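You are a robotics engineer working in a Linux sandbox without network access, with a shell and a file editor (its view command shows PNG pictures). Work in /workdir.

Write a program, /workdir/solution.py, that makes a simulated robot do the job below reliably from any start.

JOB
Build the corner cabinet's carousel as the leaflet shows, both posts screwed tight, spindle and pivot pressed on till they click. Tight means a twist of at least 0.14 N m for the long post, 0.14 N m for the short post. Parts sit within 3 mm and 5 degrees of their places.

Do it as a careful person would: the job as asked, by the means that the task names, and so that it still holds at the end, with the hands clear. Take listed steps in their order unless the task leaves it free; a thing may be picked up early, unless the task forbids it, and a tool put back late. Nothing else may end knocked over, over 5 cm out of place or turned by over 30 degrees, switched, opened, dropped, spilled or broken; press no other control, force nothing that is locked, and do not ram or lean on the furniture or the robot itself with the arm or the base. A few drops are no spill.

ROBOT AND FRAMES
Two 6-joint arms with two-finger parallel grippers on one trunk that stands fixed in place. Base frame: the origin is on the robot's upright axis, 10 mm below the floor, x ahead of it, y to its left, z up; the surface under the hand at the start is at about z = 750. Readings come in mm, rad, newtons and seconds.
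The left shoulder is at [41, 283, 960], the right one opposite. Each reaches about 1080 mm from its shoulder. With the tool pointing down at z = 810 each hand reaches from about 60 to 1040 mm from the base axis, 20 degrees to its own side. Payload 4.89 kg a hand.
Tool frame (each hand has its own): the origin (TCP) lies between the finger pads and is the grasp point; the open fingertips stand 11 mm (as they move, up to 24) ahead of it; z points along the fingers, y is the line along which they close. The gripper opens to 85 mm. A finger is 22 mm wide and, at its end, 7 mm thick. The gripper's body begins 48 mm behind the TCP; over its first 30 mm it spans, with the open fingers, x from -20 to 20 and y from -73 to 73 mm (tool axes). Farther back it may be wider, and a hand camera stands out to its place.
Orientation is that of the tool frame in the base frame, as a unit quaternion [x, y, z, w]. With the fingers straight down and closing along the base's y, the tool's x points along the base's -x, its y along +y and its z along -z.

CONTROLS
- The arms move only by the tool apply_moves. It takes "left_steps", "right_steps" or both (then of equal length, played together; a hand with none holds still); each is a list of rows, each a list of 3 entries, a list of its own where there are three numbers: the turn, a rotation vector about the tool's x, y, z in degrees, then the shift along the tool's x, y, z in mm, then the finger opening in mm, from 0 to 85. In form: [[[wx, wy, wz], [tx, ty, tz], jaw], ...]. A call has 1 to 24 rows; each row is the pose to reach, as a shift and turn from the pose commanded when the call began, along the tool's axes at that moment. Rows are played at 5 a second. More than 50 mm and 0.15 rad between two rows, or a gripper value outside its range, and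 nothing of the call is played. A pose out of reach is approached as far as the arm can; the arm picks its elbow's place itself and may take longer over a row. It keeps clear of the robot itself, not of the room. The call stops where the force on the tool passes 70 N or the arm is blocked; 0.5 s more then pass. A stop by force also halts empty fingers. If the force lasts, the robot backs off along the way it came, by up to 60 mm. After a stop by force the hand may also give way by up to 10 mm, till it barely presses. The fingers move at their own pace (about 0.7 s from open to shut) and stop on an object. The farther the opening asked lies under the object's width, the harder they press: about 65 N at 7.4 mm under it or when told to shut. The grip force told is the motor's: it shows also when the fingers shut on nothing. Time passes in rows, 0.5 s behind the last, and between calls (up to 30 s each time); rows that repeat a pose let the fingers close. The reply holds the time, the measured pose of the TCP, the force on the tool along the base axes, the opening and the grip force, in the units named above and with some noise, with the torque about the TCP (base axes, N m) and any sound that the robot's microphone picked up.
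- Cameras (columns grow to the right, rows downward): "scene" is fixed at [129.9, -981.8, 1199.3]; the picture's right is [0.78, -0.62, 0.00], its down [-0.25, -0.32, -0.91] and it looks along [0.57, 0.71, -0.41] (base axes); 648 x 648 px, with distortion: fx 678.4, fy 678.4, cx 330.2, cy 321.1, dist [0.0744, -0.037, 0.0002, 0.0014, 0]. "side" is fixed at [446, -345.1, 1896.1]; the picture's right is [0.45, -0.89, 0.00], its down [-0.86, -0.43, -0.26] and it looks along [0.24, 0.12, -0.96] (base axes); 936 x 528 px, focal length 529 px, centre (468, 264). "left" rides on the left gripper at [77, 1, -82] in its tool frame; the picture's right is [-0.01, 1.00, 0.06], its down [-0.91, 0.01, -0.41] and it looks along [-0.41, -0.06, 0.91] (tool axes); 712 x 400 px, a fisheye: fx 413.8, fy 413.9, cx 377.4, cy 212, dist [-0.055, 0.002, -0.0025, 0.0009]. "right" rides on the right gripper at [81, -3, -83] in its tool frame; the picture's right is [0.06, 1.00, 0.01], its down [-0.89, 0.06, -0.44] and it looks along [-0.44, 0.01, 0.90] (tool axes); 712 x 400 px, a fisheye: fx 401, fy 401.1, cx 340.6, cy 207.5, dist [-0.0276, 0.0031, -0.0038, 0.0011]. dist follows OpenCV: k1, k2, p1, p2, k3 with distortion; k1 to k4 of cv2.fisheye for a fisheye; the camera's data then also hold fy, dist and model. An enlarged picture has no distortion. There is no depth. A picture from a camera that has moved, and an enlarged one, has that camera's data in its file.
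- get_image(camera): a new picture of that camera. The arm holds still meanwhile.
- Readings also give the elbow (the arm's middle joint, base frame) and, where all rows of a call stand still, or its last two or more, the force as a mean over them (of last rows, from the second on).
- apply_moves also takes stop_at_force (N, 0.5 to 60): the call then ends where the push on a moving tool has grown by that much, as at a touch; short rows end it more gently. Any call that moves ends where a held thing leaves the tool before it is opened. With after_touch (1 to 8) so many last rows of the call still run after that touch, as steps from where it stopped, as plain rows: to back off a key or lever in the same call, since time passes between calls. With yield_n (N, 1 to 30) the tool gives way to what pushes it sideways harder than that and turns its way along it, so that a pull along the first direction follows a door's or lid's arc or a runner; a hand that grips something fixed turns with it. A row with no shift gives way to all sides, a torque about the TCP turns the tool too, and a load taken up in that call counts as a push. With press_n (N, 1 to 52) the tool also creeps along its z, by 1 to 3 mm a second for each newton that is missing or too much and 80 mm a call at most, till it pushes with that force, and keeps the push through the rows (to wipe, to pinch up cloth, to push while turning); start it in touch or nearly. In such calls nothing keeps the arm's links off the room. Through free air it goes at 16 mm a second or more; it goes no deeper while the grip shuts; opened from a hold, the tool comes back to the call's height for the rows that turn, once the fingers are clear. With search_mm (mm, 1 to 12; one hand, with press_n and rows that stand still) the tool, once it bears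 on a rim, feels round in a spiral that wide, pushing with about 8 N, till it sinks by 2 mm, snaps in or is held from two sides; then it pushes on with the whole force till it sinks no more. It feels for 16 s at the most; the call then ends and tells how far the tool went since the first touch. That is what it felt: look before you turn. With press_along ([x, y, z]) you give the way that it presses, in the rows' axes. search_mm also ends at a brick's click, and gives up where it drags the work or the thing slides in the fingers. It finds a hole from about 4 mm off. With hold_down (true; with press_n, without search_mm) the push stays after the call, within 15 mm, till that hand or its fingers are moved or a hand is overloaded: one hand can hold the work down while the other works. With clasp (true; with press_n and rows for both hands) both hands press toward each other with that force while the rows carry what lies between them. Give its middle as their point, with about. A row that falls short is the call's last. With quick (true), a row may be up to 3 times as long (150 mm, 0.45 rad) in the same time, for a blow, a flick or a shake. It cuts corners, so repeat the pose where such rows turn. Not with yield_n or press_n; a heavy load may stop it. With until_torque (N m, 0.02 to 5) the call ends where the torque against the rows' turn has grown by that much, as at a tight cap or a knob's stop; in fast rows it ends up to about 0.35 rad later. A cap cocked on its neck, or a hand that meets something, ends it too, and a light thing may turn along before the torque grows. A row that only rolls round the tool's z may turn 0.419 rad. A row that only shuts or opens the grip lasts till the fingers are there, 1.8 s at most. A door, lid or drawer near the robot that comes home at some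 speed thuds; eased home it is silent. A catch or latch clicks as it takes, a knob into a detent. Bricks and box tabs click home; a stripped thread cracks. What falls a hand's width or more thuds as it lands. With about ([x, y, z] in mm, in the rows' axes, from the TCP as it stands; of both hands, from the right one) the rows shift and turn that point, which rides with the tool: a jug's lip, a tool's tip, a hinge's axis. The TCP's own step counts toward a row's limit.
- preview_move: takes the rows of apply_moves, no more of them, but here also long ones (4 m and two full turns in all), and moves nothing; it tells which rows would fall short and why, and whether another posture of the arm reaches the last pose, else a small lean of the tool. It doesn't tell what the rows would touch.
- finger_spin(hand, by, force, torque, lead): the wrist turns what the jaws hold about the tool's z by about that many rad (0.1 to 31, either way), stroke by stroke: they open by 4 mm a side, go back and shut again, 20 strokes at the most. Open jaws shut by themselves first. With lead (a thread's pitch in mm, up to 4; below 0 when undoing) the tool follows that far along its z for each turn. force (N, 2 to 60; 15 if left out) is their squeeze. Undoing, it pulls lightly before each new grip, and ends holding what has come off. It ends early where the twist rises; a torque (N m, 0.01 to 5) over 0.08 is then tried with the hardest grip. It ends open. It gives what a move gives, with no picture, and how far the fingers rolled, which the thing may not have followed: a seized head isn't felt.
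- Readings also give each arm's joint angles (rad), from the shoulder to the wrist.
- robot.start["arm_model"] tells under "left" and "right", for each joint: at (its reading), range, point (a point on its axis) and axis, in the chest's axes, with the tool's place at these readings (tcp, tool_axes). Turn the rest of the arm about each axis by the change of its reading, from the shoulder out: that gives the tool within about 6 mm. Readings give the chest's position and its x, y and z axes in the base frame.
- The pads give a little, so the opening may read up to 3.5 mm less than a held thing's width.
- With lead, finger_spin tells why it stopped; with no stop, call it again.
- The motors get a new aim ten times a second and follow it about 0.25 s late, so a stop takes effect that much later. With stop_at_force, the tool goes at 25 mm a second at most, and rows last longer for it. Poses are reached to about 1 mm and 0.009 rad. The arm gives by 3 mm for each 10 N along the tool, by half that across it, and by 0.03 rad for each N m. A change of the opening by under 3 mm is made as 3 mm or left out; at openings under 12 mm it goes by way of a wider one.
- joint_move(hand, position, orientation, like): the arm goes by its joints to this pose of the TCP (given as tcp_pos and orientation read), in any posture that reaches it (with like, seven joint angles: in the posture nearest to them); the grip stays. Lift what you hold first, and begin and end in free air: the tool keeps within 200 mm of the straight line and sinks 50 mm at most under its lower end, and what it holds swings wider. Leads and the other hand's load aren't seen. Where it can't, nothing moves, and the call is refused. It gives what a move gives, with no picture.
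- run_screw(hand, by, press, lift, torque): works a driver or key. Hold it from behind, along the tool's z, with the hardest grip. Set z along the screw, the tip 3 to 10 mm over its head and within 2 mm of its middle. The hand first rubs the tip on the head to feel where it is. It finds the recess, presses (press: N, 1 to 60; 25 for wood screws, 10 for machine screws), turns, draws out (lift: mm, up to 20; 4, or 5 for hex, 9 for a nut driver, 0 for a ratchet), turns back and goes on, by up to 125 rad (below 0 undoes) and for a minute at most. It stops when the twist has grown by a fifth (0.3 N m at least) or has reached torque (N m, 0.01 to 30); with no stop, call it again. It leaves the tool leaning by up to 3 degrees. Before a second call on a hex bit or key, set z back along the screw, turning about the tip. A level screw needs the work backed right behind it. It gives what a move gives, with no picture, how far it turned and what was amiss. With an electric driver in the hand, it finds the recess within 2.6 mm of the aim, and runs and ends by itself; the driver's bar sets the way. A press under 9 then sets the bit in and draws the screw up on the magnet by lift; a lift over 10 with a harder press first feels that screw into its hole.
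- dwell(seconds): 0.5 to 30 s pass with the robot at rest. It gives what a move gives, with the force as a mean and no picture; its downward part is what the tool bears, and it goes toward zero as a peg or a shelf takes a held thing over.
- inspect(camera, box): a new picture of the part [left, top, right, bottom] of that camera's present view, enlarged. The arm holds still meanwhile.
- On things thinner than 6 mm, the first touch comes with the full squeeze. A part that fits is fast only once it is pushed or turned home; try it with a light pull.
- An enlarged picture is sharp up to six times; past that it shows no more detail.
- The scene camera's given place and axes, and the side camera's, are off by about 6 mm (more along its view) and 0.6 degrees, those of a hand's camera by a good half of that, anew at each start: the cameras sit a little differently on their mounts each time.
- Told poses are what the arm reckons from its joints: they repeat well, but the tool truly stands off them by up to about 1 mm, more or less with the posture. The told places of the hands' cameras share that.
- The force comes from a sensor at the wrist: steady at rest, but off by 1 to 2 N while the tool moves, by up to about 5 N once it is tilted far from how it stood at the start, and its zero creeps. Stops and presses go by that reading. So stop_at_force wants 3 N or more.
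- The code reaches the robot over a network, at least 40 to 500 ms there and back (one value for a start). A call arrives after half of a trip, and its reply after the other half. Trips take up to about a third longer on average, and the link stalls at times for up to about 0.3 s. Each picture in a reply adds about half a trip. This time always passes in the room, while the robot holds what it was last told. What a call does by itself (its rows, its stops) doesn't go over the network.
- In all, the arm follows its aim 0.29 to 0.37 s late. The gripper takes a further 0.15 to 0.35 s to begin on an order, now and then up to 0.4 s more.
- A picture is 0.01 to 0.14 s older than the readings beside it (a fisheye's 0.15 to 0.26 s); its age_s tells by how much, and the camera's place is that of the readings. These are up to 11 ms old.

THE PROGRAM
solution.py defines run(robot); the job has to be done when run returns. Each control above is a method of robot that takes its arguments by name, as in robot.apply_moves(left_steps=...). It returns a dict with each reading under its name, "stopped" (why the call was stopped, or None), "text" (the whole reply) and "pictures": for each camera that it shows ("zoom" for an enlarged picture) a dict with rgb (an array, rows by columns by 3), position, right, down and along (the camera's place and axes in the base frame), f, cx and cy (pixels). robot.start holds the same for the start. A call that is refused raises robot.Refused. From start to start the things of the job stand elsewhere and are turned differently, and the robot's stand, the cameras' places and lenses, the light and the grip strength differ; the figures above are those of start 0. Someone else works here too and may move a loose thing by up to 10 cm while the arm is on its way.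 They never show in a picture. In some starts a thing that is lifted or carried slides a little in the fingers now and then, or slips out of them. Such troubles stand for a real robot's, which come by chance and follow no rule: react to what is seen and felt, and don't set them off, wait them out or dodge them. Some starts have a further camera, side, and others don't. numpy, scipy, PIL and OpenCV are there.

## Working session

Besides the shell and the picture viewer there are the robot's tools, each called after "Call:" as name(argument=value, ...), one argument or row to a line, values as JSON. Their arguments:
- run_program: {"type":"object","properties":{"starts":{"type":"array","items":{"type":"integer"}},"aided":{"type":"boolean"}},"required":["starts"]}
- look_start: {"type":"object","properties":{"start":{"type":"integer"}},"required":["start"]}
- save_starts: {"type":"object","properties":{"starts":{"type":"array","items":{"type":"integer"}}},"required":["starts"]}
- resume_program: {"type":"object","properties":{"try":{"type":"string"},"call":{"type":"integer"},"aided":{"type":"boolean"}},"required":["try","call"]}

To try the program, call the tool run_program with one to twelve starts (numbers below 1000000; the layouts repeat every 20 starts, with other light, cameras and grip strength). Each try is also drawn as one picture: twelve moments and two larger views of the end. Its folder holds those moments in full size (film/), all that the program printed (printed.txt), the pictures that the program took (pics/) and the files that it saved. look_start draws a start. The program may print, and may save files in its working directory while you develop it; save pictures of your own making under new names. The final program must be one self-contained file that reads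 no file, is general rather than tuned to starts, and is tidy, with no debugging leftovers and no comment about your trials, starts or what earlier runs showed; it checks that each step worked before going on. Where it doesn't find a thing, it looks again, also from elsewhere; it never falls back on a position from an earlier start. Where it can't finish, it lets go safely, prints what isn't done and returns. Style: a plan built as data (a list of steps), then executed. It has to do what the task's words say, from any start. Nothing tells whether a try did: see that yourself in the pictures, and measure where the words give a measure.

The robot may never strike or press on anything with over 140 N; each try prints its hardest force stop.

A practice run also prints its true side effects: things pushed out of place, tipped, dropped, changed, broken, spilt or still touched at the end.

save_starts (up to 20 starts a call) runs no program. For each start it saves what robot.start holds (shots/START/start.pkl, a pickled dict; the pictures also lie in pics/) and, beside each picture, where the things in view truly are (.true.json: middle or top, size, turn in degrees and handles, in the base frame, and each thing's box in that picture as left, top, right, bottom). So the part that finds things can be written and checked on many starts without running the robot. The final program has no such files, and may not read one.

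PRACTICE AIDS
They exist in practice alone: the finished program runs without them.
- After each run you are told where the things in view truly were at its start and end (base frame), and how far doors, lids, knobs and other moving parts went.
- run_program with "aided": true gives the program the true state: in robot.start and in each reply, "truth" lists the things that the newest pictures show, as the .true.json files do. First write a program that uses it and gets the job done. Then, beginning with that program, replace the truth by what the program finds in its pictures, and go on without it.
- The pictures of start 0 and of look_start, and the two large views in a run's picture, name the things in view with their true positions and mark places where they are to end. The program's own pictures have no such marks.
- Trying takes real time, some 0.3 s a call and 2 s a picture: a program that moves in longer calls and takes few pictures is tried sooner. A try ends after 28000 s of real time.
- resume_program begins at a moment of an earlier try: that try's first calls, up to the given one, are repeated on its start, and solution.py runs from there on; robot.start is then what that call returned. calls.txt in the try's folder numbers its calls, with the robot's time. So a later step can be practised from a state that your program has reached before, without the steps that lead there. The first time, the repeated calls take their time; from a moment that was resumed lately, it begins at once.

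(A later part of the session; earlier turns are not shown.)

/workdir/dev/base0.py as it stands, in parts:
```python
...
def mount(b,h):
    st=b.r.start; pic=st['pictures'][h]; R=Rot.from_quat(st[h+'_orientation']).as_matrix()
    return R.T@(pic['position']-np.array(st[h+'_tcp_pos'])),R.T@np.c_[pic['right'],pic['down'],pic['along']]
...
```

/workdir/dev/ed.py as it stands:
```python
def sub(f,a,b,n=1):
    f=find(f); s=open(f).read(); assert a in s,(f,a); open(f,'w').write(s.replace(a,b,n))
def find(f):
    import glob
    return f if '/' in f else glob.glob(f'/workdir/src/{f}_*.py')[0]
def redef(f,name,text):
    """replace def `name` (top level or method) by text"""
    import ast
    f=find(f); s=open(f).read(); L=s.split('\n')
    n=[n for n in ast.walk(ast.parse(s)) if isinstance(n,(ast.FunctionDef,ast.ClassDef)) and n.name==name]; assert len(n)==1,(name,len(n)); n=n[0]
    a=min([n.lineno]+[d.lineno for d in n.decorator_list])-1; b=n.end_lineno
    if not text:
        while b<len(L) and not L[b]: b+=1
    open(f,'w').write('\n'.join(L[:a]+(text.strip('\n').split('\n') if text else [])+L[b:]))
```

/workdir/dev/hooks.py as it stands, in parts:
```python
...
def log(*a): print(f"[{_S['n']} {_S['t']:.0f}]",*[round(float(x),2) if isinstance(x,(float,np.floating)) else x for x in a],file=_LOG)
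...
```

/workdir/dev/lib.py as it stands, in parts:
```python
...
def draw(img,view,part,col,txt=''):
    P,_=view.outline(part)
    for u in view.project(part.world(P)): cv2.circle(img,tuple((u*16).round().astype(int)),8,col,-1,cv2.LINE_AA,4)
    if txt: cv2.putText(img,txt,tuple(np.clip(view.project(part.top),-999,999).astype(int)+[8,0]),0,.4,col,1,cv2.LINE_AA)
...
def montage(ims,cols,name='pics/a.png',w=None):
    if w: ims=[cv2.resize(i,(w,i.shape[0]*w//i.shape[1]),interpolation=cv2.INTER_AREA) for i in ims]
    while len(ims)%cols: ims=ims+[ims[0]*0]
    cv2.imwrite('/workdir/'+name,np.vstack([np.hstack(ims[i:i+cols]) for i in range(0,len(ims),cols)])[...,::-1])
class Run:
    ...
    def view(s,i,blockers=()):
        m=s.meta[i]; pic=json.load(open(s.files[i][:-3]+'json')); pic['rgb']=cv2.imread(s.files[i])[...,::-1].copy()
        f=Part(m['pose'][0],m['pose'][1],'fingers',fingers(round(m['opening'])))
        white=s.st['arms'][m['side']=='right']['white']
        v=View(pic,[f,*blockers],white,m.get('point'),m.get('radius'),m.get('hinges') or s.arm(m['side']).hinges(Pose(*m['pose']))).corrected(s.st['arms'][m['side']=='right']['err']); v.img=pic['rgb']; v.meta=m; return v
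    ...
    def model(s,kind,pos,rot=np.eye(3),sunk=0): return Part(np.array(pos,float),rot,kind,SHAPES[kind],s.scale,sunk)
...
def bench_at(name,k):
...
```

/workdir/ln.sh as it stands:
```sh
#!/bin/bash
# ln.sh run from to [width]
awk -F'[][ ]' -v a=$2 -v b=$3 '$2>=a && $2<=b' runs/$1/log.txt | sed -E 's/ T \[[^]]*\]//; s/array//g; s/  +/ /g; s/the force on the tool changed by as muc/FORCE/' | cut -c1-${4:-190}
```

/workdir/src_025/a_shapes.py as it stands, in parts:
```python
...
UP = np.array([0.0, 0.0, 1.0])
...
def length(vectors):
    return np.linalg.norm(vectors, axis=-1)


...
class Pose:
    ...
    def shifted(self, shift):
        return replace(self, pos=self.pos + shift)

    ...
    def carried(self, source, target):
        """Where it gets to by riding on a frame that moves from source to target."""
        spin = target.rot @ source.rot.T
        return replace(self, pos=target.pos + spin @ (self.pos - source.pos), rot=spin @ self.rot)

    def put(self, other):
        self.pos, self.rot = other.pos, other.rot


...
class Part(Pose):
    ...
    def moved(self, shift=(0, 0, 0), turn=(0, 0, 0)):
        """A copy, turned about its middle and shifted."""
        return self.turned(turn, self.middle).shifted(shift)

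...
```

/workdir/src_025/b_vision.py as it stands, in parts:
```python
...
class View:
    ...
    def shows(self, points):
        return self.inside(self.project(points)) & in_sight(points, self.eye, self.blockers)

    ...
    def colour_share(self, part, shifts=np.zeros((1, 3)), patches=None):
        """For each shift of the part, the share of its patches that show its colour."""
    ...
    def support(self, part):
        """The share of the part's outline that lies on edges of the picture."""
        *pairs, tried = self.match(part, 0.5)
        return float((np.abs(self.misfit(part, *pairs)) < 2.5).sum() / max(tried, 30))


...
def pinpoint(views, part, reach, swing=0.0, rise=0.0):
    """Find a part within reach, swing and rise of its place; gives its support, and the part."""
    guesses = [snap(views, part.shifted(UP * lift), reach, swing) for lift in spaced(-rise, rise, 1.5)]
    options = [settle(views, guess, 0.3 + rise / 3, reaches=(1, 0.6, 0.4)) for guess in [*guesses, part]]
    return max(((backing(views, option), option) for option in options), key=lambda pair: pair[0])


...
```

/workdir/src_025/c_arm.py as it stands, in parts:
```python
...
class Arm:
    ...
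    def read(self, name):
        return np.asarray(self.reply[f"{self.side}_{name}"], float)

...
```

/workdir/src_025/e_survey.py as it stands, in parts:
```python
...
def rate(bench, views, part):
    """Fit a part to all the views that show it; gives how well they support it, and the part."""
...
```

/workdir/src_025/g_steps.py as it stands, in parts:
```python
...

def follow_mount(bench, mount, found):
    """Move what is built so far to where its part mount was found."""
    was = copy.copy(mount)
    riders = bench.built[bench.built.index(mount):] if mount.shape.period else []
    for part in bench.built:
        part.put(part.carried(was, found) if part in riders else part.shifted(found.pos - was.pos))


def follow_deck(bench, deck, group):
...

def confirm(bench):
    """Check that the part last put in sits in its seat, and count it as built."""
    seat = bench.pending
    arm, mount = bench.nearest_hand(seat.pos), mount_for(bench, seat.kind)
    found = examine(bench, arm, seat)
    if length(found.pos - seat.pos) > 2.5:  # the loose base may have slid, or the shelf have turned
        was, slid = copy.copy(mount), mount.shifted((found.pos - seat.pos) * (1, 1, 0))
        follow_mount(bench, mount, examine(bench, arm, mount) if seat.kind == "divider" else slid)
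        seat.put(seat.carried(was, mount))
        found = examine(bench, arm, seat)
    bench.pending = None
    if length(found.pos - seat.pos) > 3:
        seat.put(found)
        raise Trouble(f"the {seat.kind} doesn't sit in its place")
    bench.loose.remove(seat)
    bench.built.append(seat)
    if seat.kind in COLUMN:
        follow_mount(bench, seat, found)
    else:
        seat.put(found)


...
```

```bash
cd /workdir && python3 - <<'EOF'
exec(open('dev/ed.py').read())
redef('g','follow_mount','''
def follow_mount(bench, mount, found):
    """Move what is built so far to where its part mount was found; a change in height is mostly noise."""
    was = copy.copy(mount)
    riders = bench.built[bench.built.index(mount):] if mount.shape.period else []
    for part in bench.built:
        part.put(part.carried(was, found) if part in riders else part.shifted((found.pos - was.pos) * (1, 1, 0.4)))
''')
sub('g','''def confirm(bench):''','''def misplacement(part, seat):
    """How far a part stands beside or over its seat."""
    return length(np.maximum(part.pos - seat.pos, (-np.inf, -np.inf, 0)))


def confirm(bench):''')
sub('g','if length(found.pos - seat.pos) > 2.5:','if misplacement(found, seat) > 2.5:')
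sub('g','if length(found.pos - seat.pos) > 3:','if misplacement(found, seat) > 3:')
EOF
grep -E "STOCK short" runs/02[45]*/log.txt | cut -c6-170;  ./ln.sh 025_start132 388 402 165 | grep -E "PIN|STOCK"
```

```text
024_start120/log.txt:[70 166] STOCK short post [0.61] next 0.40 177s [(array([ 945., -514.,  793.]), 'up')]
024_start121/log.txt:[70 166] STOCK short post [0.71] next 0.16 8s [(array([ 992., -408.,  777.]), 'up')]
024_start122/log.txt:[70 163] STOCK short post [0.66] next 0.15 9s [(array([ 925., -393.,  783.]), 'up')]
024_start123/log.txt:[70 183] STOCK short post [0.73] next 0.19 5s [(array([1005., -459.,  782.]), 'up')]
024_start124/log.txt:[68 182] STOCK short post [0.64] next 0.15 8s [(array([ 805., -507.,  785.]), 'up')]
024_start125/log.txt:[71 197] STOCK short post [0.67] next 0.12 3s [(array([ 997., -322.,  780.]), 'up')]
024_start126/log.txt:[66 158] STOCK short post [0.7] next 0.18 4s [(array([ 692., -619.,  782.]), 'up')]
024_start127/log.txt:[66 169] STOCK short post [0.67] next 0.16 9s [(array([ 817., -548.,  784.]), 'up')]
024_start128/log.txt:[66 166] STOCK short post [0.71] next 0.18 5s [(array([ 771., -719.,  788.]), 'up')]
024_start129/log.txt:[68 176] STOCK short post [0.67] next 0.20 7s [(array([ 777., -675.,  786.]), 'up')]
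025_start130/log.txt:[70 159] STOCK short post [0.71] next 0.28 5s [(array([ 909., -437.,  780.]), 'up')]
025_start131/log.txt:[70 158] STOCK short post [0.72] next 0.17 3s [(array([ 993., -342.,  781.]), 'up')]
025_start132/log.txt:[67 151] STOCK short post [] next 0.31 221s []
025_start132/log.txt:[369 837] STOCK short post [np.float64(0.58)] next 0.35 135s [(array([ 386., -178.,  756.]), 'LYING')]
025_start132/log.txt:[378 884] STOCK short post [] next 0.37 145s []
025_start132/log.txt:[383 923] STOCK short post [0.53] next 0.36 152s [(array([220., 112., 764.]), 'LYING')]
025_start132/log.txt:[395 986] STOCK short post [] next 0.43 124s []
025_start132/log.txt:[401 1029] STOCK short post [0.62] next 0.42 133s [(array([ 798., -358.,  756.]), 'LYING')]
025_start133/log.txt:[70 164] STOCK short post [0.72] next 0.25 8s [(array([ 787., -724.,  794.]), 'up')]
025_start134/log.txt:[68 150] STOCK short post [0.71] next 0.14 5s [(array([ 957., -297.,  790.]), 'up')]
025_start135/log.txt:[66 178] STOCK short post [0.68] next 0.25 3s [(array([ 706., -621.,  790.]), 'up')]
025_start136/log.txt:[64 169] STOCK short post [0.7] next 0.16 3s [(array([ 765., -503.,  783.]), 'up')]
025_start137/log.txt:[70 164] STOCK short post [0.7] next 0.14 8s [(array([1017., -389.,  776.]), 'up')]
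025_start138/log.txt:[67 186] STOCK short post [0.61] next 0.39 45s [(array([ 711., -277.,  759.]), 'LYING')]
025_start139/log.txt:[66 150] STOCK short post [0.72] next 0.20 5s [(array([ 780., -701.,  781.]), 'up')]
[388 965] PIN short post [0.19 0.43] [192.9 103.4 766.5] d [11.5 -1. 4. ] r [-0.2 1.2 0.6] 
[388 965] PIN short post [0.26 0.46] [270.3 119.3 766. ] d [11.4 0.7 3.5] r [ 0.1 -0.2 2. ] 
[395 986] STOCK short post [] next 0.43 124s []
[401 1029] STOCK short post [0.62] next 0.42 133s [(([ 798., -358., 756.]), 'LYING')]
```

```bash
cd /workdir && cat > /tmp/t35.py <<'EOF'
exec(open('/workdir/dev/lib.py').read())
r=Run('025_start132'); b=bench_at('025_start132',0)
I=[i for i,m in enumerate(r.meta) if m['n']<=67 and m['radius']==165]; V=[r.view(i,b.parts) for i in I]
import re
L=[l for l in open(r.dir+'/log.txt') if 'PIN short post' in l and l.startswith('[40')]; print(L[:2])
i=[i for i,m in enumerate(r.meta) if 401<m['n']<=406][-2:]; W=[r.view(k) for k in i]
p=max((pinpoint(W,b.model('short post',(798,-358,756-42*b.scale)).moved(turn=(0,90,0)).moved(turn=UP*a),5,15) for a in range(0,360,30)),key=lambda x:x[0]); print(p[0]); p=p[1]
ims=[]
for v in V[:3]:
    im=v.img.copy(); draw(im,v,p,(255,0,255)); ims.append(im); print(v.support(p),v.shows(p.marks).mean(),v.colour_share(p),length((p.middle-v.point)[:2]))
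print(rate(b,V,p)[0])
montage(ims,3,w=600)
EOF
python3 /tmp/t35.py
```

```text
['[405 1066] PIN short post [0.62 0.64] [ 793.1 -318.5  755.7] d [-0.5  0.4  0. ] r [-0.  -0.   0.1] \n', '[405 1066] PIN short post [0.72 0.74] [ 801.8 -397.   755.9] d [-0.5  0.2  0.2] r [-0.  -0.   0.1] \n']
0.7301601987945436
0.6233766233766234 1.0 [1.] 147.52535557535862
0.5514018691588785 1.0 [1.] 165.16185939544349
0.0 0.0 [0.] 250.1435713116067
0.5891618932770576
```

View /workdir/pics/a.png

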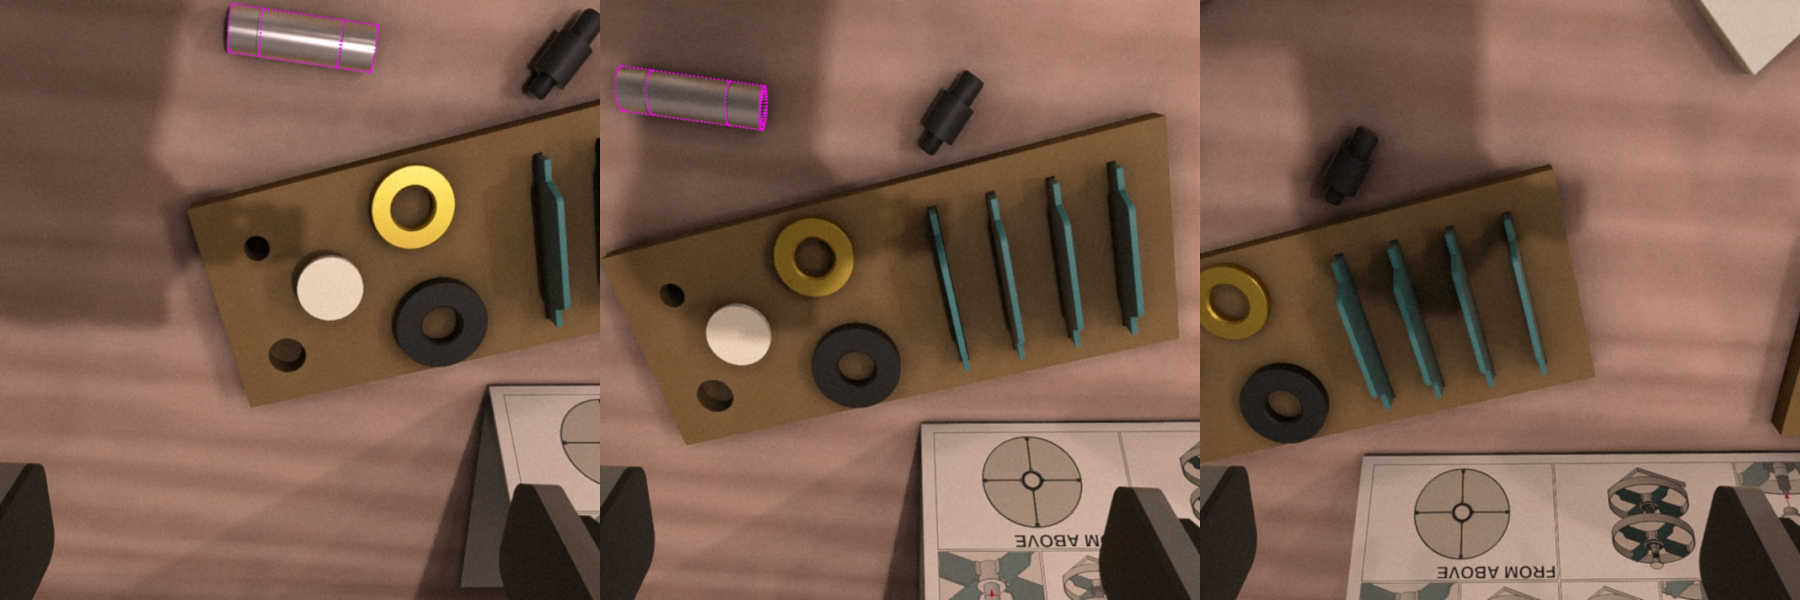

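```bash
cd /workdir && ls && wc -l src/*.py
```

```text
build.py
dev
lg.sh
ln.sh
mont.py
pics
pm.py
runs
shots
show_truth.py
solution.py
src
src_016
src_018
src_022
src_025
start0
tr.sh
tr2.sh
  332 src/a_shapes.py
  261 src/b_vision.py
  228 src/c_arm.py
  216 src/d_bench.py
  240 src/e_survey.py
  246 src/f_grasps.py
  549 src/g_steps.py
 2072 total
```

```bash
cd /workdir && cat src/e_survey.py
```

```text
# ------------------------------------------------------------------ survey

STOCK = {"divider": 8, "lock ring": 2, "bearing": 2, "sleeve": 1, "pivot": 1,
         "long post": 1, "spindle": 1, "short post": 1}
SUNK = {"divider": 18, "sleeve": 18, "long post": 18, "short post": 17.5, "spindle": 16}  # into their trays
DECKS = {"tray": 22, "base": 18, "shelf": 3.2}  # what a part can lie on, and how high
OTHER_FACES = {"divider": (45, 90, 135, 180), "sleeve": (90,), "long post": (90,), "short post": (90,),
               "spindle": (90,), "pivot": (68, 180)}  # tilts at which a part also rests
SURE, FAIR, LIKELY = 0.62, 0.54, 0.45  # grades of support
PLAIN_SHELF = Shape(SHAPES["shelf"].tubes[:2], colour="pale", patches=SHAPES["shelf"].patches)
PLAIN_HUB = Shape(SHAPES["shelf"].tubes[:1])
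HUB = shelf_shape(rim=False)


def overview(bench, arm, turn=0.0):
    """A picture of the whole bench from high up."""
    place = np.array([arm.shoulder[0] + 390, 0.6 * arm.shoulder[1], bench.level + 450])
    bench.travel(arm, Pose(place, attitude(turn, 10)), WIDEST)
    return arm.look(place + (100, 0, -450), 480)


def spot_shelves(bench):
    """Rough places of the two shelves, the left one first."""
    found = []
    for turn, arm in itertools.product((0, 25, -25), bench.arms):
        view = overview(bench, arm, turn)
        for scale in (0.91, 0.95, 0.99, 1.03, 1.07):
            model = Part(np.append(arm.aim.pos[:2], bench.level), np.eye(3), "shelf", PLAIN_SHELF, scale)
            found += hunt(view, model, 900, 3)
        found.sort(key=lambda pair: -pair[0])
        shelves = [part for support, part in found if support > 0.45]
        shelves = shelves[:1] + [part for part in shelves if length(part.pos - shelves[0].pos) > 250][:1]
        if len(shelves) == 2 and arm is bench.arms[1]:
            return sorted(shelves, key=lambda part: -part.pos[1])
    raise Trouble("the shelves were not found")


def calibrate(bench, arm, rough):
    """Measure a shelf from many sides, and with it how camera and wrist truly sit."""
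    sides = [(0, -15, 430), (0, 30, 240), (0, 0, 200), (-80, 0, 200), (-45, 30, 260), (-80, 0, 380),
             (80, 0, 380), (80, 0, 200), (45, 30, 260)]
    arm.set_error(np.zeros(8))
    views = []
    for turn, tilt, distance in sides:
        pose = arm.viewpoint(rough.top, arm.bearing(rough.top) + turn, tilt, distance)
        if bench.room(arm, pose) > 20 and bench.route(arm, pose):
            bench.travel(arm, pose)
            views.append(arm.look(rough.top, 170 if distance > 300 else 60))
            if len(views) == 1:
                rough = snap(views, rough, 120)
    if len(views) < 5:
        raise Trouble("too few views of a shelf")
    error, shelf = solve_camera(views, rough)
    views = [view.corrected(error) for view in views]
    if min(view.support(shelf) for view in views) < 0.55:
        raise Trouble("the views of a shelf don't agree")
    arm.set_error(error)
    arm.white = float(np.percentile(views[0].warmth(shelf.pos + level_grid(80, 10)), 30))
    return shelf


def hub_pixel(view, rough):
    """Where the top of a shelf's hub is in the picture, whatever its distance."""
    hub = replace(rough, shape=PLAIN_HUB)
    hubs = [snap([view], hub.shifted(share * (hub.top - view.eye)), 30) for share in np.linspace(-0.18, 0.18, 13)]
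    return view.project(max(hubs, key=lambda part: view.agreement(part, np.zeros((1, 3)), 0.5)[0]).top)


def solve_camera(views, rough):
    """The camera's error and the shelf, with its size, that make the views agree."""
    pixels = [hub_pixel(view, rough) for view in views]

    def hub_misfit(x):
        misfits = [view.corrected(x[:6]).project(rough.top + x[6:]) - pixel for view, pixel in zip(views, pixels)]
        return np.append(misfits, x[:6] / (4, 4, 6, 0.5, 0.5, 0.5))

    def resized(part, factor):
        return replace(part, pos=part.top + factor * (part.pos - part.top), scale=part.scale * factor)

    def likeness(part):
        return sum(view.corrected(error).agreement(part, np.zeros((1, 3)), 1.0)[0] for view in views)

    def solved(x):
        return error + x[:8], resized(shelf.moved(x[8:11], UP * x[11]), 1 + x[12] / 100)

    first = least_squares(hub_misfit, np.zeros(9), loss="soft_l1", f_scale=3).x
    error, shelf = np.append(first[:6], (0, 0)), rough.shifted(first[6:])
    sigma = [3, 3, 3, 0.4, 0.4, 0.4, 0.2, 0.2, 5, 5, 5, 3, 2]
    for shape, swing, spread in ((HUB, 45, 0.08), (HUB, 3, 0.02), (SHAPES["shelf"], 3, 0.02)):
        shelf = replace(shelf, shape=shape)
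        shelf = max((shelf.moved(turn=UP * yaw) for yaw in spaced(-swing, swing, 0.3 + swing / 50)), key=likeness)
        shelf = max((resized(shelf, 1 + change) for change in np.linspace(-spread, spread, 15)), key=likeness)
        error, shelf = solved(fit(lambda x: [(view.corrected(solved(x)[0]), solved(x)[1]) for view in views],
                                  sigma, (2, 1.5, 1, 0.6, 0.5)))
    return error, shelf


def resting_places(bench, kind, centre, reach, usual):
    """Each way in which a part can rest near centre: a model of it, and a test of where it can.

    The usual way is upright in a tray, or on the bench for what is too big for that.
    """
    decks = bench.of_kind(*DECKS)
    homes = bench.of_kind("tray") if kind in STOCK else [None]
    grounds = homes if usual or kind not in STOCK else [None, *decks]
    for ground, tilt in itertools.product(grounds, (0,) if usual else (0, *OTHER_FACES.get(kind, ()))):
        if ground is not None and length((ground.pos - centre)[:2]) > reach + ground.radius / 2:
            continue
        height = bench.level if ground is None else ground.at(DECKS[ground.kind])[2]
        model = bench.model(kind, centre, rotation((tilt, 0, 0)), SUNK.get(kind, 0) if usual else 0)
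        lowest = model.skin[:, 2].min() + model.sunk * model.scale

        def allowed(places, ground=ground, height=height):
            below = np.c_[places[:, :2], np.full(len(places), height - 1)]
            borne = True if ground is None else ground.distance(below) < 0
            return borne & np.all([(part.distance(places) > 1) & (part.distance(below + 3 * UP) > 0)
                                   for part in bench.parts], axis=0)

        yield model.shifted(np.append((centre - model.middle)[:2], height - lowest)), allowed


def rate(bench, views, part):
    """Fit a part to all the views that show it; gives how well they support it, and the part."""
    shares = [view.shows(part.marks).mean() for view in views]
    known = any((other.distance(part.marks) < 4).mean() > 0.3 for other in bench.of_kind(part.kind))
    if known or max(shares) < 0.6 or any(other.distance(part.marks).min() < -4 for other in bench.parts):
        return 0.0, part
    views = [view for view, share in zip(views, shares) if share >= 0.6]
    part = settle(views, part, rise=0.5, reaches=(1.5, 0.7))
    return backing(views, part) * min(1.0, max(shares) / 0.8), part


def sightings(bench, views, kind, count):
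    """Rated parts of a kind: first those that stand as usual, then those that lie about, then those that lean."""
    for usual in (True, False):
        hits = [(support * view.shows(part.marks).mean(), part, view) for view in views
                for model, allowed in resting_places(bench, kind, view.point, view.radius, usual)
                for support, part in hunt(view, model, 1.3 * view.radius, count + 3, allowed)]
        yield [rate(bench, views, part) for support, part, _ in hits if support > 0.2]
    leads = [hit[1:] for hit in sorted(hits, key=lambda hit: -hit[0])]
    fresh = [(part, view) for part, view in leads[4:]  # no known part behind it accounts for its colour
             if in_sight(1.2 * part.patches - 0.2 * view.eye, view.eye, bench.of_kind(kind)).all()]
    yield [rate(bench, views, tumble(sorted(views, key=lambda other: other is not view), part))
           for part, view in leads[:4] + fresh[:4]]


def take_stock(bench, views, kind, count, stages=2):
    """More parts of a kind as the views show them, the surest first; count is how many there should be."""
    found = []
    for view in views:
        view.blockers = [solid for solid in view.blockers if solid.kind == "fingers"] + bench.parts
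    for stage, rated in zip(range(stages), sightings(bench, views, kind, count)):
        found += [(support - 0.08 * (stage == 2), part) for support, part in rated]  # a free fit always looks better
        chosen = []
        for support, part in sorted(found, key=lambda pair: -pair[0]):
            if support > LIKELY and all(other.distance(part.middle) > 18 for _, other in chosen):
                chosen.append((support, part))
        if sum(support > SURE for support, _ in chosen) >= count:
            break
    return [part for _, part in chosen]


def find_tray(bench, arm, near):
    """Find a tray, taking care over its ends, which look much like the dividers in it."""
    view = bench.glance(arm, near, 300)
    for tray in take_stock(bench, [view], "tray", 1, stages=1):
        shifts = tray.rot[:, 1] * spaced(-180, 180, 0.7)[:, None]
        slid = settle([view], tray.shifted(shifts[view.agreement(tray, shifts, 1, alone=True).argmax()]))
        return max(tray, slid, key=view.support)
    return search(bench, "tray", near)


def survey(bench):
    """Calibrate both cameras and find everything on the bench."""
    for arm, rough in zip(bench.arms, spot_shelves(bench)):
        bench.park(bench.other(arm))
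        bench.loose.append(persist(calibrate, bench, arm, rough))
    left, right = bench.loose
    bench.clearings = [left.pos, right.pos]
    middle = (left.pos + right.pos) / 2
    bench.level, bench.scale = middle[2], (left.scale + right.scale) / 2
    bench.forward = heading(left.pos - right.pos) - 90
    ahead, leftward, _ = yawed(bench.forward).T
    views = []
    for arm, shelf in zip(bench.arms[::-1], (right, left)):
        bench.park(bench.other(arm))
        if not bench.built:
            bench.built.append(search(bench, "base", middle))
            leaflet = Part(middle + 470 * ahead + 130 * UP, rotation(-60 * leftward) @ yawed(bench.forward),
                           "leaflet", SHAPES["leaflet"])
            view = bench.glance(arm, middle + 400 * ahead + 80 * UP, 400, tilt=25)
            bench.fixtures.append(snap([view], leaflet, 160, 15))
        tray = find_tray(bench, arm, (middle + 3 * shelf.pos) / 4 + 280 * ahead)
        bench.fixtures.append(tray)
        views += [bench.glance(arm, tray.world((0, along, 50)), 165, distance=400) for along in (-130, 0, 130)]
    for kind, count in STOCK.items():
        bench.loose += take_stock(bench, views, kind, count)[:count]


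def focus(part):
    """The point to look at on a part, and how much round it to take in."""
    point = part.at(max(part.shape.height - 25, part.shape.height / 2)) if part.upright else part.middle
    return point, 60 if part.upright and part.shape.period is None else part.radius + 15


def examine(bench, arm, part, least=LIKELY):
    """Look closely at a part from two sides; gives it as found, if with the least support."""
    views = bench.watch(arm, *focus(part), part)
    guesses = [part] if part.upright else [part, part.moved(turn=180 * UP)]
    support, found = max((pinpoint(views, guess, 10, 6, 3 if len(views) > 1 else 0) for guess in guesses),
                         key=lambda pair: pair[0])
    if support < least or min(view.support(found) for view in views) < least - 0.1:
        raise Missing(part)
    return found


def search(bench, kind, near):
    """Look for one more part of a kind, first round near and then all over the bench."""
    near = np.append(near[:2], bench.level + 30)
    spots = near + level_grid(660, 220) @ yawed(bench.forward).T
    spots = [spot for spot in spots if min(length(part.pos - spot) - part.radius for part in bench.parts) < 120]
    spots = [near, *sorted(spots, key=lambda spot: length(spot - near))][:14]
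    for spot in spots if bench.sought.count(kind) < 3 else ():
        with contextlib.suppress(Trouble):
            views = bench.glances(spot, 200 if SHAPES[kind].radius < 100 else 290)
            for part in take_stock(bench, views, kind, 1, stages=3)[:2]:
                with contextlib.suppress(Missing):
                    return examine(bench, bench.nearest_hand(spot), part, FAIR)
    bench.sought.append(kind)
    raise Trouble(f"no {kind} was found")


def persist(action, *arguments, tries=3):
    """Repeat an action that runs into trouble."""
    for _ in range(tries - 1):
        with contextlib.suppress(*SETBACKS):
            return action(*arguments)
    return action(*arguments)
```

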